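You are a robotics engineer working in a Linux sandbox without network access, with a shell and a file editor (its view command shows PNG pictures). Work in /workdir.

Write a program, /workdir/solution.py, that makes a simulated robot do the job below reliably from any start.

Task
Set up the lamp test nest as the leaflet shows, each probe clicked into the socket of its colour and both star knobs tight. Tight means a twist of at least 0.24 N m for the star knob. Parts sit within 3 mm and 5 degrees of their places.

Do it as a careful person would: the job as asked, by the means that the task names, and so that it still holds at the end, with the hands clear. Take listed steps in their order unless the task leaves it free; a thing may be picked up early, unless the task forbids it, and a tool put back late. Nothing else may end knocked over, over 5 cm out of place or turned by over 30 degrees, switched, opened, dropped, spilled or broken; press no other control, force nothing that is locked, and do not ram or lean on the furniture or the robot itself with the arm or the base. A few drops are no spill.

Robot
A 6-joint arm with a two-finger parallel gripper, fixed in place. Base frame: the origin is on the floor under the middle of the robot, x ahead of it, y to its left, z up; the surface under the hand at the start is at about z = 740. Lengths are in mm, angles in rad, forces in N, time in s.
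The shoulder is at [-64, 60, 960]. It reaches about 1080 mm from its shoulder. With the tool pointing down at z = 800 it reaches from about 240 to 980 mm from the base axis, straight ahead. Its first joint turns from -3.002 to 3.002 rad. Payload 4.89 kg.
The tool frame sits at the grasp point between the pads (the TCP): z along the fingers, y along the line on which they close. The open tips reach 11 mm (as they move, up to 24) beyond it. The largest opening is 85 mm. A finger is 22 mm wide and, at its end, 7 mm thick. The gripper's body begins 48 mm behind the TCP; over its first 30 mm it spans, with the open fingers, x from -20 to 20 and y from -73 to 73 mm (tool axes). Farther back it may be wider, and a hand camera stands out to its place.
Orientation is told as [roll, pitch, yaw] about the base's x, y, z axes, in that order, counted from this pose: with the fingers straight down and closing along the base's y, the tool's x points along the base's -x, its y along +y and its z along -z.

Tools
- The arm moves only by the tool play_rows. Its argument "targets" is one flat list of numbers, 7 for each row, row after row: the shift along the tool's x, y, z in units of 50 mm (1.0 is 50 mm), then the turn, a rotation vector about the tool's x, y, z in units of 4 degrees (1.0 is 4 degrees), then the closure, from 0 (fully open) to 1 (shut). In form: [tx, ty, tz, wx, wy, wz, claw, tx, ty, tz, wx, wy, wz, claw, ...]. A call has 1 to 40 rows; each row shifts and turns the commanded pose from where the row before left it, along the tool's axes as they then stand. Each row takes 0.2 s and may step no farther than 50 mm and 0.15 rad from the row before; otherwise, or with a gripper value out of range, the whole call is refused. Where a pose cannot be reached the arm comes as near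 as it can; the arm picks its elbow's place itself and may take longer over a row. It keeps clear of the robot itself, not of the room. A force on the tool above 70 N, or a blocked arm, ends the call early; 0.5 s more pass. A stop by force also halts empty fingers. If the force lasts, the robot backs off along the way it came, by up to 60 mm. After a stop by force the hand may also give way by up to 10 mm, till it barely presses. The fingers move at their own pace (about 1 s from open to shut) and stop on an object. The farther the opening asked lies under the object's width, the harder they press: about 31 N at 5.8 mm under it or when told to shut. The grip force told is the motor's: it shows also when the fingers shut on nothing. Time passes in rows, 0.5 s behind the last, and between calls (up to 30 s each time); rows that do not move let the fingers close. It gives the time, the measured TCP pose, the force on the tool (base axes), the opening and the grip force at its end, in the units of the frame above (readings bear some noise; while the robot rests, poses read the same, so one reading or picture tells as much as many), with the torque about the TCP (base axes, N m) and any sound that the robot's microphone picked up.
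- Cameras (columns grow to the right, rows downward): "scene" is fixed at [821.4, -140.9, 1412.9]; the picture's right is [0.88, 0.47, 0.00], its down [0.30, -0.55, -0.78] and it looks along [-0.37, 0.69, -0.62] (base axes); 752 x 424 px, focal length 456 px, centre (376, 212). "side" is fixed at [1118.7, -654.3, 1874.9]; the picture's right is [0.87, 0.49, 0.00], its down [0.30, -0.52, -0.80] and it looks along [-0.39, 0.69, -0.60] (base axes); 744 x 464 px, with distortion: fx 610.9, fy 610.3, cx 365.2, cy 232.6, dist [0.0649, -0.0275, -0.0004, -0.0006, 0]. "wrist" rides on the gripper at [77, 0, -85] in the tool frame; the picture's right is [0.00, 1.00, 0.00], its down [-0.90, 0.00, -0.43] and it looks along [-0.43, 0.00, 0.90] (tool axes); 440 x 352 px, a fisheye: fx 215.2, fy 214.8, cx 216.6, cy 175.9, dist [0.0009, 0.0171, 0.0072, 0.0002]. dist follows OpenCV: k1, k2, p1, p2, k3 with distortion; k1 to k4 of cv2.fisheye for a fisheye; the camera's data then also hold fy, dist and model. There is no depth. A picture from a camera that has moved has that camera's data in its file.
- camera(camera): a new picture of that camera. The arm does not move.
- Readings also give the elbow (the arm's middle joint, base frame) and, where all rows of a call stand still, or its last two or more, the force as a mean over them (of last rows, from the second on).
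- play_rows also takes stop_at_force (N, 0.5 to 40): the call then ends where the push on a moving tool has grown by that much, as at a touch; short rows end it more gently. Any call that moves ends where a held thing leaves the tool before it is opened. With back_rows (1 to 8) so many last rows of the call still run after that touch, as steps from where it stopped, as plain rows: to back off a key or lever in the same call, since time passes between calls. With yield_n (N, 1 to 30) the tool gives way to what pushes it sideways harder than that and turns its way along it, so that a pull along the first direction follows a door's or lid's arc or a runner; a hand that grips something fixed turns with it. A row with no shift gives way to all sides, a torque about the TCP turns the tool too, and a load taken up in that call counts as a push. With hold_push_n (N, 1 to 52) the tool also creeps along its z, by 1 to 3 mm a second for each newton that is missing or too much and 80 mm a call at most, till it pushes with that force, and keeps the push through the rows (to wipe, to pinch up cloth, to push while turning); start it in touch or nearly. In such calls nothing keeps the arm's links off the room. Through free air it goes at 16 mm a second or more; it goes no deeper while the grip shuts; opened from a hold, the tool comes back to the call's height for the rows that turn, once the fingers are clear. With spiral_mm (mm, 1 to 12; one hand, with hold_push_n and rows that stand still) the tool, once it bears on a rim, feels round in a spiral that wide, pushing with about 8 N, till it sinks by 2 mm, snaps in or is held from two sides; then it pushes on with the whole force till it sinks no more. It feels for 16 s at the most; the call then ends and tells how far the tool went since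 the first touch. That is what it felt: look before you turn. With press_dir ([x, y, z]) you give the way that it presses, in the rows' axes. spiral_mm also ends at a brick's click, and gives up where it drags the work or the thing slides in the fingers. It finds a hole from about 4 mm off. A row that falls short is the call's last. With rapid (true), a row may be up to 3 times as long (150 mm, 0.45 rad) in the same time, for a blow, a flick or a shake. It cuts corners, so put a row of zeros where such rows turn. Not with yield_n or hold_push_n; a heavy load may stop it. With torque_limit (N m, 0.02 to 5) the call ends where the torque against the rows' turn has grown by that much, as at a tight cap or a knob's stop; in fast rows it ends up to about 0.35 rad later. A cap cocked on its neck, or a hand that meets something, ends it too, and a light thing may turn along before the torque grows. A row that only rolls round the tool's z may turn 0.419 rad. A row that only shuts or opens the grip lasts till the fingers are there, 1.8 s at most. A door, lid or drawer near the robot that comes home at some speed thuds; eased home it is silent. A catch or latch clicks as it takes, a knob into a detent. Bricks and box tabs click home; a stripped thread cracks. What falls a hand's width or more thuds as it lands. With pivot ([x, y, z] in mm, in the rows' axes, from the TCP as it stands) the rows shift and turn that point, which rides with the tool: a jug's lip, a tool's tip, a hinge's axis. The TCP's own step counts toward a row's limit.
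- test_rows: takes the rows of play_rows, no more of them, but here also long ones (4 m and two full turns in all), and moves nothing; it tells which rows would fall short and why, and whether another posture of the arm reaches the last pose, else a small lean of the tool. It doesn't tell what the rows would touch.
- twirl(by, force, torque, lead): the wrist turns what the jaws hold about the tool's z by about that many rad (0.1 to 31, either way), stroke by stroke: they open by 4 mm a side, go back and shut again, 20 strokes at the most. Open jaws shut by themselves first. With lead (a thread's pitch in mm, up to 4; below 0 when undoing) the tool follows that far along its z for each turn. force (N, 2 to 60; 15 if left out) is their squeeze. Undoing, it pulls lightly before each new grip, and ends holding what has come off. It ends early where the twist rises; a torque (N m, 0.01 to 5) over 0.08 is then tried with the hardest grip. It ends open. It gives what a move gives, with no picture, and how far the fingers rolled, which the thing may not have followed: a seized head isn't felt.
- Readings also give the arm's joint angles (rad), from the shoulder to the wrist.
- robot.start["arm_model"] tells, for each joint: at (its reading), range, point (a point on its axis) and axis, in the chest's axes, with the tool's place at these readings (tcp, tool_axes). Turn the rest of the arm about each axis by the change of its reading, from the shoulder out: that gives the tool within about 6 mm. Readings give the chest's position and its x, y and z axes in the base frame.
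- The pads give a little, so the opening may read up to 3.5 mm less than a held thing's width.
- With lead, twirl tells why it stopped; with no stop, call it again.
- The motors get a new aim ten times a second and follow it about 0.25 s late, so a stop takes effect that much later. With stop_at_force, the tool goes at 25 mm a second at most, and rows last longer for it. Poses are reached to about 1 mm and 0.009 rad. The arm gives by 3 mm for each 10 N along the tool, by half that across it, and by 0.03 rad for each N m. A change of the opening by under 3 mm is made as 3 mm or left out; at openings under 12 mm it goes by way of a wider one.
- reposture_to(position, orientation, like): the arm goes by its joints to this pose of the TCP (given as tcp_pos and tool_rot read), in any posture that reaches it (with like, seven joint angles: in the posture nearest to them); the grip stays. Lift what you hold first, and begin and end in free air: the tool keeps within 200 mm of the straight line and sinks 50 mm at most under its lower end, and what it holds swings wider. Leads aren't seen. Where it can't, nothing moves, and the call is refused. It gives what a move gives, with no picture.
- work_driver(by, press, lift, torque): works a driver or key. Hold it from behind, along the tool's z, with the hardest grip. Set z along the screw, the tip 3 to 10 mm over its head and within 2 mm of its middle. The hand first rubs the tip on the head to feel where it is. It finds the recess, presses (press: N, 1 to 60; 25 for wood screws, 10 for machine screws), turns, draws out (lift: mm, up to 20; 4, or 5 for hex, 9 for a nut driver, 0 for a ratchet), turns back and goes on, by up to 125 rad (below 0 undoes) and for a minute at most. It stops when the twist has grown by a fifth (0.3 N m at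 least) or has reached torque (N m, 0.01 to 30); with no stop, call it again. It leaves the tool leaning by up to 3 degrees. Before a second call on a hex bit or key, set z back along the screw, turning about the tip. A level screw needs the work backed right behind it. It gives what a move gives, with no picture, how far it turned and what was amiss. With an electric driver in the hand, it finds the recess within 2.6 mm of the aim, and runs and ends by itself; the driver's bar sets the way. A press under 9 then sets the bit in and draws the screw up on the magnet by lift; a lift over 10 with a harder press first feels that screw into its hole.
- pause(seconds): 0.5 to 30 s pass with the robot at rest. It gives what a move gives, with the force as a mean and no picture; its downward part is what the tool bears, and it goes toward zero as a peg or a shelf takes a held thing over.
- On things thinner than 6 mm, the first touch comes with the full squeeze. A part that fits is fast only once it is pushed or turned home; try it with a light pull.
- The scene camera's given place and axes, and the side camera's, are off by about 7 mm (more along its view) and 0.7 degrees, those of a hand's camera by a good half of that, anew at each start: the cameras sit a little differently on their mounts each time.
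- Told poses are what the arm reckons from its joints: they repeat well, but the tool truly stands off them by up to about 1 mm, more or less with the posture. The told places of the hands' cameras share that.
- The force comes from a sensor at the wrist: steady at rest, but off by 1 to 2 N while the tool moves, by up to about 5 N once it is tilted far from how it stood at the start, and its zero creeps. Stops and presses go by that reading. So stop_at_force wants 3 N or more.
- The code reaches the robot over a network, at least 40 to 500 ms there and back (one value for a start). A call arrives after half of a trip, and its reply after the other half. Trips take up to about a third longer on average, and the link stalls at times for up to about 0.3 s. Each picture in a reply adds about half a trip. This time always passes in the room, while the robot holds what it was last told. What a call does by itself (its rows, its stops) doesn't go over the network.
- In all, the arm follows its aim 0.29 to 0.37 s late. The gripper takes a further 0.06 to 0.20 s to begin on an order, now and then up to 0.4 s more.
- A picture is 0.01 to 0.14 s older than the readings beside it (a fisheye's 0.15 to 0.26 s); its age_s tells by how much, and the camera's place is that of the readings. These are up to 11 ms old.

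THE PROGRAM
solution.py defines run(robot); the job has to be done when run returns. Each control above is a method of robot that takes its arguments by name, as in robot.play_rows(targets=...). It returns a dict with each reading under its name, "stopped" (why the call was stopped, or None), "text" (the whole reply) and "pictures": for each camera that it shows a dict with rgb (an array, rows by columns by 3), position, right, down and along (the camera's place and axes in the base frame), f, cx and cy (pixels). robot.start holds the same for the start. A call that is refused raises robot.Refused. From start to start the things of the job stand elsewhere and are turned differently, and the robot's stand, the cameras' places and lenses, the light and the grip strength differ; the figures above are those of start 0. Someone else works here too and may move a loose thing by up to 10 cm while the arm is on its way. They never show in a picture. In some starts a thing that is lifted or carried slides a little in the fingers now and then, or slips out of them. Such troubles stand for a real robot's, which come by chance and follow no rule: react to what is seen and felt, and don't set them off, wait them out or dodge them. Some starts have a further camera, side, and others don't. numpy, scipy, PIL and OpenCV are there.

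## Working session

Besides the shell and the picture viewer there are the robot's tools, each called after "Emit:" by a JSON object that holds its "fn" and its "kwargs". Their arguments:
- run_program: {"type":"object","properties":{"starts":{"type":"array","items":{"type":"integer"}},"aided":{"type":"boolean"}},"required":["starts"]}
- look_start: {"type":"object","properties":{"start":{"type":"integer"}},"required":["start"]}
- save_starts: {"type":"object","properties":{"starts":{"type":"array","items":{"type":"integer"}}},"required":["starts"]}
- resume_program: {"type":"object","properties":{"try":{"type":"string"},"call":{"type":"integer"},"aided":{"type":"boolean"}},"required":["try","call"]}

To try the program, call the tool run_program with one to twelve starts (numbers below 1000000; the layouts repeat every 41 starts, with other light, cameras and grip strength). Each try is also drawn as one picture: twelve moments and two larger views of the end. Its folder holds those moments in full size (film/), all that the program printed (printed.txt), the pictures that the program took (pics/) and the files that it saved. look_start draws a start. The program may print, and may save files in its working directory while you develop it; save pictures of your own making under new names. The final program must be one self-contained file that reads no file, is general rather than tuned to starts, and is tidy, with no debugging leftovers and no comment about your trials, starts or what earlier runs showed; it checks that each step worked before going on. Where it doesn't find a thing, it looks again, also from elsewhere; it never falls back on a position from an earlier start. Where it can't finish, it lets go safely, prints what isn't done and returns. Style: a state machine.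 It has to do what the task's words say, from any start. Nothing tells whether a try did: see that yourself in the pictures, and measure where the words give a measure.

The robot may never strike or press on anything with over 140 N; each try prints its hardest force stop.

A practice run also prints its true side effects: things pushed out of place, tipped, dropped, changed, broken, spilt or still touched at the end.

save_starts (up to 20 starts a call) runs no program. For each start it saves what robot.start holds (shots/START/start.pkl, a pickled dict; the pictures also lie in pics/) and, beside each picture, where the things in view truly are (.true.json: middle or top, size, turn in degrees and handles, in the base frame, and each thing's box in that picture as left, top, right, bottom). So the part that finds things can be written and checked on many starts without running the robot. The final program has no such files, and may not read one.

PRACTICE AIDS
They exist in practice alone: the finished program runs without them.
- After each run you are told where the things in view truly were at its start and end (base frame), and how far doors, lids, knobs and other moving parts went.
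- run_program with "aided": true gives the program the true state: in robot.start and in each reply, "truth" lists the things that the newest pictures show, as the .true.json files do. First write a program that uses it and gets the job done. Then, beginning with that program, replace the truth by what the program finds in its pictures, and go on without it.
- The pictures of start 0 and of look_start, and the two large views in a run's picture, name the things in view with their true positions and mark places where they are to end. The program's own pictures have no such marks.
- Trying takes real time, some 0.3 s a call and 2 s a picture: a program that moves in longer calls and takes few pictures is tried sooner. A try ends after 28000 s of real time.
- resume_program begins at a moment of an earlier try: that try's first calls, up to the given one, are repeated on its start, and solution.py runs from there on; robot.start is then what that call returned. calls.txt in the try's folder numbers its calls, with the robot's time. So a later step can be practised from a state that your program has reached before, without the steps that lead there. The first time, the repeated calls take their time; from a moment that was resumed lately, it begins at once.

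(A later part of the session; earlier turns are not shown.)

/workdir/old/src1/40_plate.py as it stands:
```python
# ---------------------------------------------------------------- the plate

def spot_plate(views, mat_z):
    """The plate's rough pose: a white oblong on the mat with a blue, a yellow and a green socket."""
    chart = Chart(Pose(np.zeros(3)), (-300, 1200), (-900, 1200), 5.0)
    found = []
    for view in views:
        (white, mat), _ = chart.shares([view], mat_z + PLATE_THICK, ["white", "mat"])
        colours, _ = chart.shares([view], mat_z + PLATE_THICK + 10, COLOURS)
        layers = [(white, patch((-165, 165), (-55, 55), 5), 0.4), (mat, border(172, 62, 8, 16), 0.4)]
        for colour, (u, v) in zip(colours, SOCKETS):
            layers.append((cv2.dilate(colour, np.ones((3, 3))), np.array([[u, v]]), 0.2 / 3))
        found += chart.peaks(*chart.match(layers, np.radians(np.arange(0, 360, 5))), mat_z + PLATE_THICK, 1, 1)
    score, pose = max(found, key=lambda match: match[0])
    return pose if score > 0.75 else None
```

```bash
cd /workdir; cat src/00_head.py src/10_geom.py src/15_shapes.py src/16_parts.py
```

```text
"""Sets up the lamp test nest: probes, rest posts, jaws and star knobs, in the leaflet's order."""

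import collections
import functools
import math

import cv2
import numpy as np
from scipy.optimize import linear_sum_assignment
from scipy.spatial import ConvexHull
from scipy.spatial.transform import Rotation

FULL_OPENING = 85.0
BENCH_HEIGHT = 740.0
ARM_ERROR = (0.4, 0.4, 0.4, 0.0015, 0.0015, 0.0015)
# ---------------------------------------------------------------- geometry

X, Y, Z = UPRIGHT = np.eye(3)
FINGERS_DOWN = np.diag([-1.0, 1.0, -1.0])


def first(items):
    return items[0]


def unit(v):
    return v / max(np.linalg.norm(v), 1e-12)


def spin(rotvec):
    return cv2.Rodrigues(np.asarray(rotvec, float))[0]


def rotvec_of(R):
    return Rotation.from_matrix(R).as_rotvec()


def heading(angle):
    return np.array([math.cos(angle), math.sin(angle), 0.0])


def bearing(v):
    return math.atan2(v[1], v[0])


def wrap(angle):
    return (angle + math.pi) % (2 * math.pi) - math.pi


def swing(a, b):
    """The smallest rotation vector that takes direction a to direction b."""
    axis = np.cross(a, b)
    return unit(axis) * math.atan2(np.linalg.norm(axis), a @ b)


def span(a, b):
    """Distance on the bench's plane."""
    return math.hypot(a[0] - b[0], a[1] - b[1])


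def hand(yaw, lean=0.0):
    """Tool axes with the camera behind the heading yaw; a positive lean swings the fingers ahead."""
    return spin(Z * yaw) @ spin(-Y * lean) @ FINGERS_DOWN


def level_axes(R):
    """Upright axes whose y is the line on which the fingers close."""
    x = unit(np.cross(R[:, 1], Z))
    return np.array([x, np.cross(Z, x), Z]).T


def lean_of(R):
    """How far the fingers point from straight down, in degrees."""
    return math.degrees(math.acos(np.clip(-R[2, 2], -1, 1)))


class Pose:
    def __init__(self, p, R=None):
        self.p = np.array(p, float)
        self.R = np.eye(3) if R is None else np.array(R, float)

    def __matmul__(self, other):
        return Pose(self.p + self.R @ other.p, self.R @ other.R)

    def __call__(self, points):
        return np.asarray(points, float) @ self.R.T + self.p

    def inv(self):
        return Pose(-self.R.T @ self.p, self.R.T)

    def local(self, points):
        return (np.asarray(points, float) - self.p) @ self.R

    def shifted(self, by):
        return Pose(self.p + by, self.R)

    def at_height(self, z):
        return Pose([self.p[0], self.p[1], z], self.R)

    def nudged(self, step):
        """Shifted by step[:3] and turned about its own origin by step[3:]."""
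        return Pose(self.p + step[:3], spin(step[3:]) @ self.R)
# ---------------------------------------------------------------- shapes

class Solid:
    """The convex hull of some corners."""

    def __init__(self, corners, paint=""):
        self.corners, self.paint = np.array(corners, float), paint
        planes = np.unique(ConvexHull(self.corners).equations.round(6), axis=0)
        self.normals, self.offsets = planes[:, :3], planes[:, 3]

    def distance(self, points):
        return (points @ self.normals.T + self.offsets).max(1)

    def entry(self, eye, rays):
        """How far along each ray the solid begins; infinite for a ray that misses it."""
        slope = self.normals @ rays.T + 1e-12
        reach = -(self.normals @ eye + self.offsets)[:, None] / slope
        near, far = np.where(slope < 0, reach, 0).max(0), np.where(slope > 0, reach, np.inf).min(0)
        return np.where(near < far, near, np.inf)

    def skin(self, spacing):
        """Points spread over the surface, corners and edges included."""
        points = []
        for a, b, c in self.corners[ConvexHull(self.corners).simplices]:
            n = math.ceil(max(np.linalg.norm(b - a), np.linalg.norm(c - a), np.linalg.norm(c - b)) / spacing * 2)
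            i, j = np.triu_indices(n + 1)
            points.append(a + np.outer(i, b - a) / n + np.outer(j - i, c - a) / n)
        points = np.vstack(points)
        points = points[np.argsort(-np.linalg.norm(points - self.corners.mean(0), axis=1))]
        return points[np.unique(np.floor(points / spacing), axis=0, return_index=True)[1]]


def box(x, y, z, paint=""):
    return Solid([[a, b, c] for a in x for b in y for c in z], paint)


def rod(radius, z, paint="", at=(0.0, 0.0)):
    """A cylinder along z."""
    return Solid([heading(k * math.pi / 12) * radius + [*at, end] for k in range(24) for end in z], paint)


class Kind:
    """A sort of thing and the ways it can rest; a shiny one shows other paints when it lies on its side."""

    def __init__(self, name, solids, rests=(UPRIGHT,), lying=None, turned=False, count=1):
        self.name, self.solids, self.lying, self.turned, self.count = name, solids, lying or solids, turned, count
        self.corners = np.vstack([solid.corners for solid in solids])
        self.radius = np.linalg.norm(self.corners, axis=1).max()
        self.rests = [self.rest(R) for R in rests]
        self.paints = list(dict.fromkeys(solid.paint for solid in solids + self.lying if solid.paint))

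    def rest(self, R):
        """Its pose on the level z = 0 when turned so."""
        return Pose(-Z * (self.corners @ R[2]).min(), R)

    def skin(self):
        return np.vstack([solid.skin(4.0) for solid in self.solids])


class Thing:
    def __init__(self, kind, pose):
        self.kind, self.pose = kind, pose

    @property
    def solids(self):
        return self.kind.lying if abs(self.pose.R[2, 2]) < 0.5 else self.kind.solids

    def distance(self, points, within):
        """The least distance of the points from the thing, told exactly only up to within."""
        points = self.pose.local(points)
        for solid in self.kind.solids:
            low, high = solid.corners.min(0) - max(within, 0), solid.corners.max(0) + max(within, 0)
            near = points[((points > low) & (points < high)).all(1)]
            if len(near):
                within = min(within, solid.distance(near).min())
        return within


Sight = collections.namedtuple("Sight", "depth owner piece paint")


def cast(eye, rays, things):
    """What each ray meets first: its distance, the thing's and the solid's number (else -1) and the paint."""
    depth, paint = np.full(len(rays), np.inf), np.full(len(rays), "", "U6")
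    owner, piece = np.full(len(rays), -1), np.full(len(rays), -1)
    for number, thing in enumerate(things):
        off = thing.pose.p - eye
        near = np.flatnonzero(off @ off - np.maximum(rays @ off, 0) ** 2 < thing.kind.radius ** 2)
        if len(near):
            local_eye, local_rays = thing.pose.local(eye), rays[near] @ thing.pose.R
            for index, solid in enumerate(thing.solids):
                reach = solid.entry(local_eye, local_rays)
                nearer = reach < depth[near]
                hit = near[nearer]
                depth[hit], owner[hit], piece[hit], paint[hit] = reach[nearer], number, index, solid.paint
    return Sight(depth, owner, piece, paint)


def tip_reach(opening):
    """How far the fingertips stand beyond the TCP; they swing on links 57.5 mm long."""
    return math.sqrt(57.5 ** 2 - (opening / 2 - 5.5) ** 2) - 32.9


@functools.lru_cache(maxsize=None)
def fingers(opening):
    """The pads, the fingers' backs and their links, in the tool's frame."""
    gap, tip = opening / 2, tip_reach(opening)
    elbow = 56 + opening / 5
    sections = [
        (11, [(gap, tip), (gap + 7.5, tip), (gap, tip - 39), (gap + 7.5, tip - 39)]),
        (8, [(gap + 7, tip - 10), (gap + 14, tip - 14), (gap + 15, tip - 40), (gap + 7, tip - 40)]),
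        (15, [(gap + 1, tip - 38), (gap + 14, tip - 36), (gap + 31, tip - 46), (gap + 31, tip - 56), (gap + 1, tip - 50)]),
        (20, [(gap + 1, tip - 40), (gap + 13, tip - 40), (gap + 31, tip - 50), (elbow, -64), (elbow, -92), (7, -80)])]
    return Kind("fingers", [Solid([[x, side * y, z] for x in (-half, half) for y, z in outline], "black")
                            for half, outline in sections for side in (-1, 1)])


WRIST = [box((-30, 30), (-44, 44), (-100, -62)), rod(42, (-200, -82)), box((-52, -30), (-18, 18), (-122, -78)),
         box((30, 85), (-16, 16), (-128, -100)), box((62, 102), (-17, 17), (-120, -76))]
# ---------------------------------------------------------------- the kit

PLATE_THICK = 16.0
COLOURS = ("blue", "yellow", "green")
SOCKETS = ((-34.0, 28.0), (0.0, 28.0), (34.0, 28.0))
BUSHES = ((-52.0, -24.0), (52.0, -24.0))
DOWELS = ((-112.0, 0.0), (112.0, 0.0))
STUDS = ((-140.0, 0.0), (140.0, 0.0))


def plate_kind(colours):
    """Its frame lies in the middle of its top, y toward the sockets."""
    return Kind("plate", [box((-171.7, 171.7), (-61.45, 61.45), (-0.2, 0), "white"),
                          box((-171.5, 171.5), (-61.25, 61.25), (-PLATE_THICK, -0.2))]
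                + [rod(7.8, (0, 15), colour, at) for colour, at in zip(colours, SOCKETS)]
                + [rod(10, (0, 15), at=at) for at in BUSHES]
                + [rod(2.5, (0, 11), at=at) for at in DOWELS] + [rod(3.5, (0, 24), at=at) for at in STUDS])


def rack_kind(name, half, radius, sleeves):
    return Kind(name, [box((-20, 20), (-half, half), (0, 10), "black")]
                + [rod(radius, (10, 25), "black", (0, y)) for y in sleeves])


def tipped(degrees, about=Y):
    return spin(about * math.radians(degrees))


LEAFLET = Kind("leaflet", [Solid([[x, y, z] for x in (-210, 210) for y, z in ((0, 0), (135, 265), (135.5, 265))], "white"),
                           Solid([[x, y, z] for x in (-209, 209) for y, z in ((1, 0), (136, 264), (193, 0))])])
RACKS = [rack_kind("probe rack", 70, 6.5, (-48, 0, 48)), rack_kind("post rack", 50, 9, (-28, 28))]
PROBES = {colour: Kind(colour + " probe", [rod(7, (-7, 15), colour), rod(2.5, (-21, -7), "gold"), rod(2, (15, 21), "gold")],
                       [tipped(90), UPRIGHT], turned=True) for colour in COLOURS}
POST = Kind("rest post", [rod(10, (15, 19), "red"), rod(10, (-5, 15)), rod(5, (-19, -5))],
            [UPRIGHT, tipped(90), tipped(180)],
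            [rod(10, (14.3, 19), "red"), rod(7.5, (-5, 15), "white"), rod(3.7, (-18.5, -5), "white")], turned=True, count=2)
JAW = Kind("nest jaw", [box((-40, 40), (-22, 22), (-25, -13), "orange")]
           + [Solid([[x, side * y, z] for x, y in ((24, 0), (24, 22), (40, 22), (34.5, 0)) for z in (-13, 25)], "orange")
              for side in (-1, 1)],
           [UPRIGHT, tipped(90), tipped(90, X), tipped(-90, X), tipped(-149.3)], count=2)
KNOB = Kind("star knob", [rod(15.7, (11.3, 11.5), "grey"), rod(3.4, (11.5, 11.55), "hole"),
                          rod(15.7, (-3.5, -3.3), "grey"), rod(3.4, (-11.55, -11.5), "hole"),
                          rod(16.5, (-3.3, 10.5)), rod(7, (-11.5, -3.5))],
            [UPRIGHT, tipped(90), tipped(180)],
            [rod(16, (-3.5, 11.5), "black"), rod(7, (-11.5, -3.5), "black")], turned=True, count=2)
LOOSE_KINDS = [*RACKS, JAW, KNOB, POST, *PROBES.values()]

# across: the line on which the fingers close; bite: how far the fingertips pass the centre;
# contacts: where the pads can touch, a point to the millimetre, halfway between them;
# seats: whether the part can be put into its seat by this grip.
Grip = collections.namedtuple("Grip", "across width centre bite contacts cost seats")


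def line(start, end):
    return np.linspace(start, end, round(np.linalg.norm(np.subtract(end, start))) + 1)


GRIPS = {
    **dict.fromkeys(PROBES.values(), [
        Grip(Y, 14, (0, 0, 4), 12, line((0, 0, -7), (0, 0, 15)), 0, True),
        Grip(Y, 5, (0, 0, -16), 6, line((0, 0, -21), (0, 0, -8)), 1.8, False),
        Grip(Z, 42, (0, 0, 0), 6, np.zeros((10, 3)), 2.5, False)]),
    POST: [Grip(Y, 20, (0, 0, 7), 9, line((0, 0, -5), (0, 0, 19)), 0, True),
           Grip(Y, 10, (0, 0, -14), 8, line((0, 0, -19), (0, 0, -6)), 1.8, False),
           Grip(Z, 38, (0, 0, 0), 8, np.zeros((10, 3)), 2.5, False)],
    JAW: [Grip(Y, 44, (24, 0, -8), 13, np.vstack([line((14, 0, -19), (29, 0, -19)), line((29, 0, -19), (29, 0, 5))]), 0, True),
          Grip(Y, 44, (32, 0, 12), 12, line((32, 0, 0), (32, 0, 25)), 0.6, True),
          Grip(X, 14.5, (31, 0, 12), 12, line((31, 0, 0), (31, 0, 25)), 1.2, True)],
    KNOB: [Grip(Y, 33.5, (0, 0, 4), 6, np.repeat(line((0, 0, -3), (0, 0, 11)), 2, axis=0), 0, True)],
}

# pose: where the part ends, in the plate's frame; lead_in: how far above that it first meets the plate's fittings;
# caught: between which heights above it the part stands once it has found its way; lean: the most the hand may lean.
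Seat = collections.namedtuple("Seat", "kind pose lead_in caught lean")


def leaflet_steps(colours):
    """The seats to fill, step by step."""
    probes = [Seat(PROBES[colour], Pose([*at, 22]), 14, (2, 8), 50) for colour, at in zip(colours, SOCKETS)]
    return [[probes[1], probes[0], probes[2]],
            [Seat(POST, Pose([*at, 20]), 14, (-4, 6), 50) for at in BUSHES],
            [Seat(JAW, Pose([-120, 0, 25]), 24, (-5, 5), 36), Seat(JAW, Pose([120, 0, 25], tipped(180, Z)), 24, (-5, 5), 36)],
            [Seat(KNOB, Pose([*at, 23.5]), 12, (3.5, 10), 3) for at in STUDS]]
```

```bash
cd /workdir; cat src/30_view.py src/35_fit.py
```

```text
# ---------------------------------------------------------------- pictures

def hue(low, high, saturation):
    return lambda h, s, v: ((h - low) % 360 < high - low) & (s > saturation) & (s * v > 7)


PAINTS = {
    "mat": hue(158, 196, 0.2),
    "blue": hue(203, 250, 0.27),
    "green": hue(95, 156, 0.24),
    "yellow": hue(37, 85, 0.33),
    "gold": hue(25, 115, 0.15),
    "orange": hue(15, 38, 0.45),
    "red": hue(-20, 13, 0.4),
    "white": lambda h, s, v: (s < 0.2) & (v > 70),
    "grey": lambda h, s, v: (s < 0.2) & (v > 30) & (v < 130),
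    "hole": lambda h, s, v: v < 0.8 * cv2.blur(v, (19, 19)),
    "black": lambda h, s, v: ((s < 0.22) & (v < 115)) | (v < 32),
}
LOOKALIKES = {"grey": ["black"], "black": ["grey"], "yellow": ["gold"], "gold": ["yellow"]}
MAT_COLOUR = np.array([58.0, 100.0, 98.0], np.float32)


def alike(paints, paint):
    """Which of the paints could be taken for that one."""
    return np.isin(paints, LOOKALIKES.get(paint, []) + [paint])


def balanced(rgb):
    """Takes out exposure and colour cast, by the bench's green mat."""
    red, green, blue = rgb[::3, ::3].reshape(-1, 3).T
    mat = (green > 1.3 * red) & (green > 30) & (np.abs(blue - 0.96 * green) < 0.2 * green)
    if mat.sum() < 300:
        return rgb
    return rgb * (MAT_COLOUR / np.median([red[mat], green[mat], blue[mat]], axis=1)).astype(np.float32)


def sample(image, pixels, method=cv2.INTER_LINEAR):
    """An image's values at a grid of pixels."""
    return cv2.remap(image, np.asarray(pixels, np.float32), None, method)


class View:
    """A picture with its camera's model; one from the wrist also knows where the fingers are."""

    def __init__(self, picture, tool=None, opening=None, mount=None):
        axes = np.array([picture["right"], picture["down"], picture["along"]]).T
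        self.pose = tool @ mount if mount else Pose(picture["position"], Rotation.from_matrix(axes).as_matrix())
        self.focal = np.array([picture["f"], picture.get("fy", picture["f"])])
        self.centre = np.array([picture["cx"], picture["cy"]])
        self.fisheye = picture.get("model") == "fisheye"
        self.dist = np.array(picture.get("dist", [0.0] * 5), float)
        self.tool, self.hand = tool, [Thing(fingers(round(opening)), tool)] if tool else []
        self.rgb = cv2.GaussianBlur(balanced(np.asarray(picture["rgb"], np.float32)), (0, 0), 0.7)
        self.hsv = cv2.split(cv2.cvtColor(self.rgb, cv2.COLOR_RGB2HSV))
        self.masks = {}
        rows, columns = np.indices(self.rgb.shape[:2])
        field = (rows > 1) & (columns > 1) & (rows < rows.max() - 1) & (columns < columns.max() - 1)
        if self.fisheye:
            field &= np.hypot(columns - self.centre[0], rows - self.centre[1]) < 1.02 * self.focal[0]
            field &= rows < self.centre[1] + 0.58 * self.focal[1]
        self.field = field.astype(np.float32)

    def shows(self, paint):
        """Ones at the pixels of that paint."""
        if paint not in self.masks:
            self.masks[paint] = PAINTS[paint](*self.hsv) * self.field
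        return self.masks[paint]

    def project(self, points, pose=None):
        q = (pose or self.pose).local(np.reshape(points, (-1, 3)))
        off = np.hypot(q[:, 0], q[:, 1]) + 1e-9
        angle, k = np.arctan2(off, q[:, 2]), self.dist
        if self.fisheye:
            a = np.minimum(angle, 1.5) ** 2
            radius = angle * (1 + a * (k[0] + a * (k[1] + a * (k[2] + a * k[3]))))
        else:
            radius = np.tan(np.minimum(angle, 1.3))
            a = np.minimum(radius, 1.0) ** 2
            radius = radius * (1 + a * (k[0] + a * k[1]))
        return q[:, :2] * (radius / off)[:, None] * self.focal + self.centre

    def rays(self, pixels):
        pixels = np.array(pixels, float).reshape(-1, 1, 2)
        K = np.array([[self.focal[0], 0, self.centre[0]], [0, self.focal[1], self.centre[1]], [0, 0, 1]])
        flat = (cv2.fisheye if self.fisheye else cv2).undistortPoints(pixels, K, self.dist).reshape(-1, 2)
        rays = np.c_[flat, np.ones(len(flat))] @ self.pose.R.T
        return rays / np.linalg.norm(rays, axis=1)[:, None]

    def on_level(self, pixels, z):
        rays = self.rays(pixels)
        return self.pose.p + rays * (z - self.pose.p[2]) / np.minimum(rays[:, 2:], -1e-6)

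    def scale(self, point):
        """Pixels to the millimetre at a point."""
        return self.focal[0] / np.linalg.norm(point - self.pose.p)

    def rim(self, corners):
        """Which corners, in order and back to the first, bound a convex solid as the camera sees it."""
        rays = corners - self.pose.p
        q = rays @ spin(swing(Z, unit((rays / np.linalg.norm(rays, axis=1)[:, None]).mean(0))))
        flat = q[:, :2] / np.maximum(q[:, 2:], 1e-3)
        order = cv2.convexHull(flat.astype(np.float32), returnPoints=False).ravel()
        return np.r_[order, order[0]]

    def silhouette(self, things, grow, paints=None):
        """The pixels that the things cover, or their solids of some paints."""
        mask = np.zeros(self.field.shape, np.uint8)
        t = np.arange(6)[:, None] / 6
        for thing in things:
            for solid in thing.solids:
                if paints is None or solid.paint in paints:
                    corners = thing.pose(solid.corners)
                    ring = corners[self.rim(corners)][:, None]
                    outline = self.project(ring[:-1] * (1 - t) + ring[1:] * t)
                    cv2.fillPoly(mask, [np.round(outline * 16).astype(np.int32)], 1, shift=4)
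        return cv2.dilate(mask, np.ones((2 * grow + 1,) * 2, np.uint8)) > 0


class Chart:
    """A top-down map of a level, put together from pictures."""

    def __init__(self, frame, u, v, cell):
        self.frame, self.cell, self.corner = frame, cell, np.array([u[0], v[0]], float)
        grid = np.stack(np.meshgrid(np.arange(*u, cell), np.arange(*v, cell)), -1)
        self.shape = grid.shape[:2]
        self.points = frame(np.c_[grid.reshape(-1, 2), np.zeros(grid.size // 2)])

    def cells(self, points):
        """The rows and columns that points lie over."""
        cells = np.round((self.frame.local(points)[:, :2] - self.corner) / self.cell).astype(int)
        return tuple(cells[:, ::-1].clip(0, np.array(self.shape) - 1).T)

    def shares(self, views, z, paints, hidden=()):
        """For each paint the share of the views that show it at each cell, and the weight of those views."""
        points = np.c_[self.points[:, :2], np.full(len(self.points), z)]
        total, sums = np.zeros(self.shape), np.zeros((len(paints),) + self.shape)
        for view in views:
            pixels = view.project(points).reshape(self.shape + (2,))
            reach = np.linalg.norm(points - view.pose.p, axis=1).reshape(self.shape)
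            weight = sample(view.field * ~view.silhouette([*view.hand, *hidden], 4), pixels)
            weight *= (view.focal[0] / reach * (view.pose.p[2] - z) / reach) ** 3
            total += weight
            sums += [weight * sample(view.shows(paint), pixels) for paint in paints]
        return sums / (total + 1e-6), total

    def match(self, layers, z):
        """Slides and turns a pattern, given as layers of (map, points, weight); gives the best score and its pose."""
        half, found = int(max(np.linalg.norm(points, axis=1).max() for _, points, _ in layers) / self.cell) + 2, []
        for yaw in np.radians(np.arange(0, 360, 5)):
            score = 0
            for layer, points, weight in layers:
                kernel = np.zeros((2 * half + 1,) * 2, np.float32)
                cells = np.round(points @ spin(Z * yaw)[:2, :2].T / self.cell).astype(int) + half
                np.add.at(kernel, (cells[:, 1], cells[:, 0]), weight / len(points))
                score = score + cv2.filter2D(layer.astype(np.float32), -1, kernel, borderType=cv2.BORDER_CONSTANT)
            found.append((score.max(), Pose([*self.points[score.argmax(), :2], z], self.frame.R @ spin(Z * yaw))))
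        return max(found, key=first)


def patch(u, v, step=2.0):
    """Points that fill a rectangle."""
    return np.stack(np.meshgrid(np.arange(u[0], u[1] + 0.1, step), np.arange(v[0], v[1] + 0.1, step)), -1).reshape(-1, 2)


def border(half_u, half_v, gap, width):
    """Points in a band round a rectangle."""
    points = patch((-half_u - gap - width, half_u + gap + width), (-half_v - gap - width, half_v + gap + width))
    return points[(np.abs(points) > [half_u + gap, half_v + gap]).any(1)]
# ---------------------------------------------------------------- fitting outlines

class Trace:
    """The points of a thing's outline that a view should show, and the edges found within reach pixels of them."""

    def __init__(self, view, thing, others, reach):
        self.view = view
        points, pixels, normals, pieces = self.outline(thing)
        paints = np.array([solid.paint for solid in thing.solids])[pieces]
        inner, outer = pixels - 0.8 * normals, pixels + 2 * normals
        due = (sample(view.field, np.stack([inner, outer])) > 0.9).all(0)
        n = len(due)
        sight = cast(view.pose.p, view.rays(np.vstack([inner, outer]).clip(0, view.field.shape[::-1])), [thing, *others, *view.hand])
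        due &= (sight.owner[:n] == 0) & (sight.piece[:n] == pieces)
        found, offsets = np.zeros(n, bool), np.zeros(n)
        for paint in set(paints):
            due &= (paints != paint) | ~alike(sight.paint[n:], paint)
            these = due & (paints == paint)
            if these.any():
                found[these], offsets[these] = self.edges(pixels[these], normals[these], paint, reach)
        self.whole, self.due = n, due.sum()
        self.points, self.normals, self.offsets = points[found], normals[found], offsets[found]
        self.pixels = pixels[found] + self.offsets[:, None] * self.normals

    def outline(self, thing):
        """Points on the painted solids' rims, with their pixels, outward normals and solids."""
        points, pieces = [], []
        for piece, solid in enumerate(thing.solids):
            if solid.paint:
                ring = solid.corners[self.view.rim(thing.pose(solid.corners))]
                way = np.r_[0, np.cumsum(np.linalg.norm(np.diff(ring, axis=0), axis=1))]
                count = int(np.clip(way[-1] * self.view.scale(thing.pose.p) / 2, 8, 240))
                at = (np.arange(count) + 0.5) / count * way[-1] + np.array([[0.0], [-0.3], [0.3]])
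                points.append(np.stack([np.interp(at, way, axis) for axis in ring.T], -1))
                pieces += [piece] * count
        points = np.hstack(points)
        pixels, before, after = self.view.project(thing.pose(points)).reshape(3, -1, 2)
        normals = (after - before)[:, ::-1] * [1, -1]
        return points[0], pixels, normals / (np.linalg.norm(normals, axis=1)[:, None] + 1e-9), np.array(pieces)

    def edges(self, pixels, normals, paint, reach):
        """Along each normal, the strongest step that has the paint on its inner side only."""
        steps = np.arange(-round(2 * reach) - 6, round(2 * reach) + 7) / 2
        grid = pixels[:, None] + steps[:, None] * normals[:, None]
        slope = np.linalg.norm(np.gradient(sample(self.view.rgb, grid, cv2.INTER_CUBIC), axis=1), axis=2)
        painted, field = sample(self.view.shows(paint), grid), sample(self.view.field, grid)
        k = np.arange(6, len(steps) - 6)
        inside = np.maximum(painted[:, k - 2], painted[:, k - 4])
        outside = np.minimum(painted[:, k + 4], painted[:, k + 6])
        peak = (slope[:, k] >= slope[:, k - 1]) & (slope[:, k] > slope[:, k + 1]) & (field[:, k + 6] > 0.9)
        merit = peak * (inside > 0.5) * (outside < 0.5) * slope[:, k] * np.exp(-(steps[k] / reach) ** 2)
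        row, best = np.arange(len(grid)), k[merit.argmax(1)]
        before, top, after = (slope[row, best + d] for d in (-1, 0, 1))
        return merit.max(1) > 0.7, steps[best] + 0.25 * (before - after) / (before - 2 * top + after - 1e-6)

    def misses(self, pose, camera=None):
        return ((self.view.project(pose(self.points), camera) - self.pixels) * self.normals).sum(1)


def adjust(misses, x, spread, tolerance):
    """Robust least squares on misses(x), in pixels; each unknown is expected within its spread of zero."""
    for _ in range(3):
        r = misses(x)
        J = np.array([misses(x + step) - r for step in np.diag(spread * 1e-3)]) * 1e3
        weighted = J / (1 + (r / tolerance) ** 2)
        x = x - spread * np.linalg.solve(weighted @ J.T + np.eye(len(x)), weighted @ r + x / spread)
    return x


def fit(thing, views, others, spread, reach, axes=UPRIGHT):
    """The thing moved onto its edges, which lie within reach mm; spread tells how free it is along and about axes."""
    def moved(x):
        return thing.pose.nudged(np.r_[axes @ x[:3], axes @ x[3:]])

    x = np.zeros(6)
    for share in (1.0, 0.6, 0.35, 0.2, 0.1):
        ranges = [float(np.clip(share * reach * view.scale(thing.pose.p), 2, 25)) for view in views]
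        traces = [Trace(view, Thing(thing.kind, moved(x)), others, span_px) for view, span_px in zip(views, ranges)]
        x = adjust(lambda x: np.concatenate([trace.misses(moved(x)) for trace in traces]), x,
                   np.array(spread, float), 0.3 * max(ranges))
    return Thing(thing.kind, moved(x))


def agreement(thing, views, others):
    """The share of the thing's visible outline that the views bear out, and the share that is visible."""
    traces = [Trace(view, thing, others, 2) for view in views]
    due = sum(trace.due for trace in traces)
    borne = sum(np.exp(-(trace.offsets / 1.5) ** 2).sum() for trace in traces)
    return borne / max(due, 1), due / sum(trace.whole for trace in traces)
```

```bash
cd /workdir; cat src/40_plate.py src/45_bench.py
```

```text
# ---------------------------------------------------------------- finding the plate and the leaflet

def spot_plate(views, level):
    """The plate's rough pose: a white oblong on the mat with a row of coloured sockets."""
    chart = Chart(Pose(np.zeros(3)), (-500, 1200), (-1100, 1200), 5.0)
    for view in views:
        (white, mat), _ = chart.shares([view], level + PLATE_THICK, ["white", "mat"])
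        colours, _ = chart.shares([view], level + PLATE_THICK + 10, COLOURS)
        layers = [(white, patch((-165, 165), (-55, 55), 5), 0.4), (mat, border(172, 62, 8, 16), 0.4),
                  (cv2.dilate(colours.max(0), np.ones((3, 3))), np.array(SOCKETS), 0.2)]
        score, pose = chart.match(layers, level + PLATE_THICK)
        if score > 0.78:
            return pose
    return None


def spot_leaflet(views, plate, level):
    """The leaflet, by the long white foot of its face."""
    chart = Chart(plate.pose, (-750, 750), (-550, 550), 5.0)
    (white, mat), _ = chart.shares(views, level, ["white", "mat"], [plate])
    ends = np.vstack([patch((-245, -220), (-10, 15), 5), patch((220, 245), (-10, 15), 5)])
    score, pose = chart.match([(white, patch((-200, 200), (6, 21), 5), 0.45), (mat, patch((-205, 205), (-21, -6), 5), 0.35),
                               (mat, ends, 0.2)], level)
    return fit(Thing(LEAFLET, pose), views, [plate], (20, 20, 1, 0.003, 0.003, 0.1), 25) if score > 0.7 else None


def socket_colours(views, plate):
    """Which colour each socket has."""
    tops = plate([[u + du, v + dv, 15] for u, v in SOCKETS for du, dv in ((5, 0), (-5, 0), (0, 5), (0, -5))])
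    votes = [sum(sample(view.shows(colour), view.project(tops).reshape(3, 4, 2)).sum(1) for view in views) for colour in COLOURS]
    return [COLOURS[i] for i in linear_sum_assignment(np.transpose(votes), maximize=True)[1]]


def calibrate(views, plate, mount):
    """Finds the plate and the wrist camera's mount together; the arm may stand a little off in each view."""
    spread = np.r_[30, 30, 5, 0.002, 0.002, 0.1, 3, 3, 3, 0.01, 0.01, 0.01, np.tile(ARM_ERROR, len(views))]

    def cameras(x):
        return [(view.tool @ mount.nudged(x[6:12])).nudged(error) for view, error in zip(views, x[12:].reshape(-1, 6))]

    def misses(x):
        return np.concatenate([trace.misses(plate.pose.nudged(x[:6]), camera) for trace, camera in zip(traces, cameras(x))])

    x = np.zeros(len(spread))
    for reach in (25, 14, 8, 4, 2, 2):
        for view, camera in zip(views, cameras(x)):
            view.pose = camera
        traces = [Trace(view, Thing(plate.kind, plate.pose.nudged(x[:6])), [], reach) for view in views]
        x = adjust(misses, x, spread, 0.3 * reach)
    return Thing(plate.kind, plate.pose.nudged(x[:6])), mount.nudged(x[6:12])
# ---------------------------------------------------------------- finding the loose things

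RESTING = (8, 8, 0.4, 0.008, 0.008, 0.4)
LEANING = (8, 8, 6, 0.35, 0.35, 0.4)
SEATED = (2, 2, 4, 0.02, 0.02, 0.05)
OUTLINE_SAG = 0.8
SURE = 0.45


class Window:
    """A coarse grid of rays round a place in a view, and what it shows that other things don't account for."""

    def __init__(self, view, place, radius, cells, kind, others):
        self.view, self.kind = view, kind
        self.centre, self.step = view.project(place)[0], radius * view.scale(place) / cells
        steps = np.arange(-cells, cells + 1) * self.step
        pixels = np.stack(np.meshgrid(steps, steps), -1) + self.centre
        self.rays = view.rays(pixels.clip(0, view.field.shape[::-1])).reshape(len(steps), len(steps), 3)
        self.sight = cast(view.pose.p, self.rays.reshape(-1, 3), [*view.hand, *others])
        blocked = (self.sight.depth < np.linalg.norm(place - view.pose.p) - kind.radius).reshape(len(steps), -1)
        self.open = sample(view.field, pixels) * ~blocked
        self.evidence = {paint: (2 * sample(view.shows(paint), pixels) - 1) * self.open
                         * ~alike(self.sight.paint, paint).reshape(blocked.shape) for paint in kind.paints}

    def drawn(self, pose, margin=0):
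        """The paints that the thing would show at a pose."""
        rays = self.rays[margin:len(self.rays) - margin, margin:len(self.rays) - margin]
        return cast(self.view.pose.p, rays.reshape(-1, 3), [Thing(self.kind, pose)]).paint.reshape(rays.shape[:2])

    def support(self, pose):
        """How much of the thing's paint is seen at a pose, less how much is missing, in square millimetres."""
        paints = self.drawn(pose)
        area = (self.step / self.view.scale(pose.p)) ** 2
        return area * sum(evidence[paints == paint].sum() for paint, evidence in self.evidence.items())

    def slide(self, pose, margin):
        """The best level shift of a pose that begins in the window's middle, as (score, pose)."""
        paints, score = self.drawn(pose, margin), 0
        for paint, evidence in self.evidence.items():
            inside = (paints == paint).astype(np.float32)
            ring = cv2.dilate(inside, np.ones((3, 3))) - inside
            score = score + cv2.matchTemplate(evidence, inside, cv2.TM_CCORR) \
                - cv2.matchTemplate(evidence.clip(0), ring, cv2.TM_CCORR)
        shift = np.array(np.unravel_index(score.argmax(), score.shape))[::-1] - margin
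        return score.max(), Pose(self.view.on_level(self.centre + shift * self.step, pose.p[2])[0], pose.R)


class Bench:
    """What is known of the things on the bench."""

    def __init__(self):
        self.level = BENCH_HEIGHT
        self.plate = self.leaflet = None
        self.steps = leaflet_steps(COLOURS)
        self.loose, self.seated = [], {}
        self.chart = self.room = self.mat = None

    def things(self, *but):
        known = [self.plate, self.leaflet, *self.loose, *self.seated.values()]
        return [thing for thing in known if thing and thing not in but]

    def seats(self):
        return [seat for step in self.steps for seat in step]

    def home(self, seat):
        return self.plate.pose @ seat.pose

    def stands_in(self, part, seat):
        """Whether a loose part has found its way into the seat."""
        off = self.home(seat).inv() @ part.pose
        square = off.R[2, 2] > 0.98 and (part.kind.turned or off.R[0, 0] > 0.98)
        return part.kind is seat.kind and square and math.hypot(*off.p[:2]) < 3

    def sits_right(self, seat, views, limit):
        """Whether the views show the seat's part square in its place, within so many millimetres."""
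        plate = fit(self.plate, views, self.things(self.plate), ARM_ERROR, 3)
        home, others = plate.pose @ seat.pose, [plate, *self.things(self.seated[seat], self.plate)]
        seen = fit(Thing(seat.kind, home), views, others, SEATED, 6)
        DEBUG("fit", "check", seen, home, views, others)
        off = home.inv() @ seen.pose
        near = np.linalg.norm(off.p + OUTLINE_SAG * Z) < limit and np.linalg.norm(rotvec_of(off.R)) < 0.08
        return near and agreement(seen, views, others)[0] > 0.4

    def map_room(self, views):
        """Charts where the mat lies, and how far each place is from anything unknown."""
        self.chart = Chart(self.plate.pose, (-800, 800), (-600, 600), 5.0)
        (mat,), weight = self.chart.shares(views, self.level, ["mat"], self.things())
        unknown = cv2.morphologyEx(((mat < 0.2) & (weight > 1e-3)).astype(np.uint8), cv2.MORPH_OPEN, np.ones((8, 8)))
        self.room = cv2.distanceTransform(1 - unknown, cv2.DIST_L2, 5) * self.chart.cell
        self.mat = (mat > 0.8) & (weight > 1e-2)

    def gap(self, thing, others):
        """How far the thing stands from the others, up to 5 mm; below zero where it sinks into one."""
        skin = thing.pose(thing.kind.skin)
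        return min(other.distance(skin, 5) for other in others)

    def propped(self, thing, others):
        """Whether the thing bears on another one, and sinks into nothing."""
        return -3.5 < self.gap(thing, others) < 3 and thing.pose(thing.kind.corners)[:, 2].min() > self.level - 3.5

    def best_views(self, views, place, others):
        """The views that show a place best, the best first."""
        def merit(view):
            ring = place + np.array([heading(a) for a in range(6)]) * 10
            pixels = view.project(ring)
            shown = sample(view.field, pixels[None])[0] > 0.9
            if shown.any():
                depth = cast(view.pose.p, view.rays(pixels[shown]), [*view.hand, *others]).depth
                shown[shown] = depth > np.linalg.norm(place - view.pose.p) - 25
            return shown.mean() ** 2 * view.scale(place) * -unit(place - view.pose.p)[2]

        ranked = sorted(((merit(view), view) for view in views), key=first, reverse=True)
        return [view for worth, view in ranked[:4] if worth > max(0.1, 0.3 * ranked[0][0])]

    def guesses(self, kind, place, view, others):
        """For each way of resting, the likeliest poses near a place, as (number of the rest, pose)."""
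        window, found = Window(view, place, 2 * kind.radius, 28, kind, others), []
        for number, rest in enumerate(kind.rests):
            middle = view.on_level(window.centre, self.level + rest.p[2])[0]
            yaws = [0] if kind.turned and abs(rest.R[2, 2]) > 0.99 else np.radians(np.arange(0, 360, 15))
            tried = [window.slide(Pose(middle, spin(Z * yaw) @ rest.R), 12) for yaw in yaws]
            peaks = [tried[i] for i in range(len(tried)) if tried[i][0] >= max(tried[i - 1][0], tried[i + 1 - len(tried)][0])]
            found += [(score, number, pose) for score, pose in sorted(peaks, key=first, reverse=True)[:2]]
        best = max(found, key=first)[0]
        return [(number, pose) for score, number, pose in found if score > 0.45 * best > 0 or (number == 0 and score > 0)]

    def recognise(self, kind, place, views, others):
        """The best account of a thing near a place, as (agreement, thing); None if no view shows the place."""
        views = self.best_views(views, place, others)
        if not views:
            return None
        windows = [Window(view, place, 2.2 * kind.radius, 26, kind, others) for view in views]

        def support(thing):
            return sum(window.support(thing.pose) for window in windows)

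        def sinking(thing):
            return np.clip(-0.06 * (self.gap(thing, others) + 1.5), 0, 0.15)

        fits = []
        for number, pose in self.guesses(kind, place, views[0], others):
            toward, rarity = views[0].pose.p - pose.p, 0.08 * (number > 0)
            levels = [Thing(kind, pose.shifted(toward / toward[2] * lift)) for lift in (0, 10, PLATE_THICK, 28)]
            guess = max(levels[:1] + [thing for thing in levels[1:] if self.propped(thing, others)], key=support)
            resting = fit(guess, views, others, RESTING, 5)
            fits.append((rarity + sinking(resting), resting))
            crowded = min(other.distance(guess.pose.p[None], 99) for other in others) < kind.radius + 5
            if crowded and kind not in RACKS and len(views) > 1:
                leaning = fit(guess, views, others, LEANING, 6)
                if self.propped(leaning, others):
                    fits.append((rarity + 0.04 + sinking(leaning), leaning))
        for seat in self.seats():
            if seat.kind is kind and seat not in self.seated and span(self.home(seat).p, place) < 25:
                standing = Thing(kind, self.home(seat).shifted(Z * np.mean(seat.caught)))
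                fits.append((0.0, fit(standing, views, others, SEATED, 6)))
        rated, areas = [], [support(thing) for _, thing in fits]
        for (doubt, thing), area in zip(fits, areas):
            share, visible = agreement(thing, views, others)
            most = max(rival for rival, (_, other) in zip(areas, fits) if other.solids is thing.solids)
            rated.append((share * min(1.0, visible / 0.12) - doubt - 0.5 * (1 - area / max(most, 1)), thing))
        DEBUG("rated", kind.name, [(round(r, 2), round(float(t.pose.R[2, 2]), 2)) for r, t in rated])
        return max(rated, key=first, default=(0.0, None))

    def spots(self, kind, views, centre, radius):
        """Places where a view shows a patch of the kind's paint that no known thing accounts for."""
        paint, found = kind.lying[0].paint, []
        size = np.ptp(kind.solids[0].corners, axis=0).max()
        for view in views:
            known = view.silhouette(self.things(), 2, [paint, "grey"]) | view.silhouette([*view.hand, self.leaflet], 3)
            mask = (view.shows(paint) * ~known).astype(np.uint8)
            if paint == "black":
                mask = cv2.morphologyEx(mask, cv2.MORPH_OPEN, np.ones((7, 7)))
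            _, _, boxes, middles = cv2.connectedComponentsWithStats(mask)
            for (left, top, width, height, area), middle in zip(boxes[1:], middles[1:]):
                if area < 10:
                    continue
                place = view.on_level(middle, self.level + min(size, 30) * 0.6)[0]
                around = view.shows("mat")[max(top - 12, 0):top + height + 12, max(left - 12, 0):left + width + 12]
                on_bench = around.mean() > 0.15 or self.plate.distance(place[None], 20) < 20
                steep = -unit(place - view.pose.p)[2]
                plausible = 0.1 * size ** 2 < area / view.scale(place) ** 2 < 4 * size ** 2 + 12000 * (paint == "black")
                if plausible and on_bench and steep > 0.55 and span(place, centre) < radius:
                    found.append((view.scale(place) * steep, place))
        places = []
        for _, place in sorted(found, key=first, reverse=True):
            if all(span(place, other) > 0.9 * kind.radius for other in places):
                places.append(place)
        return places

    def update(self, views, centre, radius):
        """Measures anew the loose things within a radius of the centre, forgets those gone and adds those come."""
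        for kind in LOOSE_KINDS:
            fresh = []
            for thing in [thing for thing in self.loose if thing.kind is kind and span(thing.pose.p, centre) < radius]:
                result = self.recognise(kind, thing.pose.p, views, self.things(thing))
                if result and result[0] > SURE - 0.1:
                    thing.pose = result[1].pose
                    fresh.append(thing)
                elif result:
                    self.loose.remove(thing)
            while len(fresh) + sum(thing.kind is kind for thing in self.seated.values()) < kind.count:
                results = [self.recognise(kind, place, views, self.things()) for place in self.spots(kind, views, centre, radius)]
                share, thing = max(filter(None, results), key=first, default=(0.0, None))
                if share < SURE:
                    break
                stale = [other for other in self.loose if other.kind is kind and other not in fresh]
                if sum(other.kind is kind for other in self.things()) >= kind.count:
                    self.loose.remove(min(stale, key=lambda other: span(other.pose.p, thing.pose.p)))
                self.loose.append(thing)
                fresh.append(thing)
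                DEBUG("found", kind.name, share)
```

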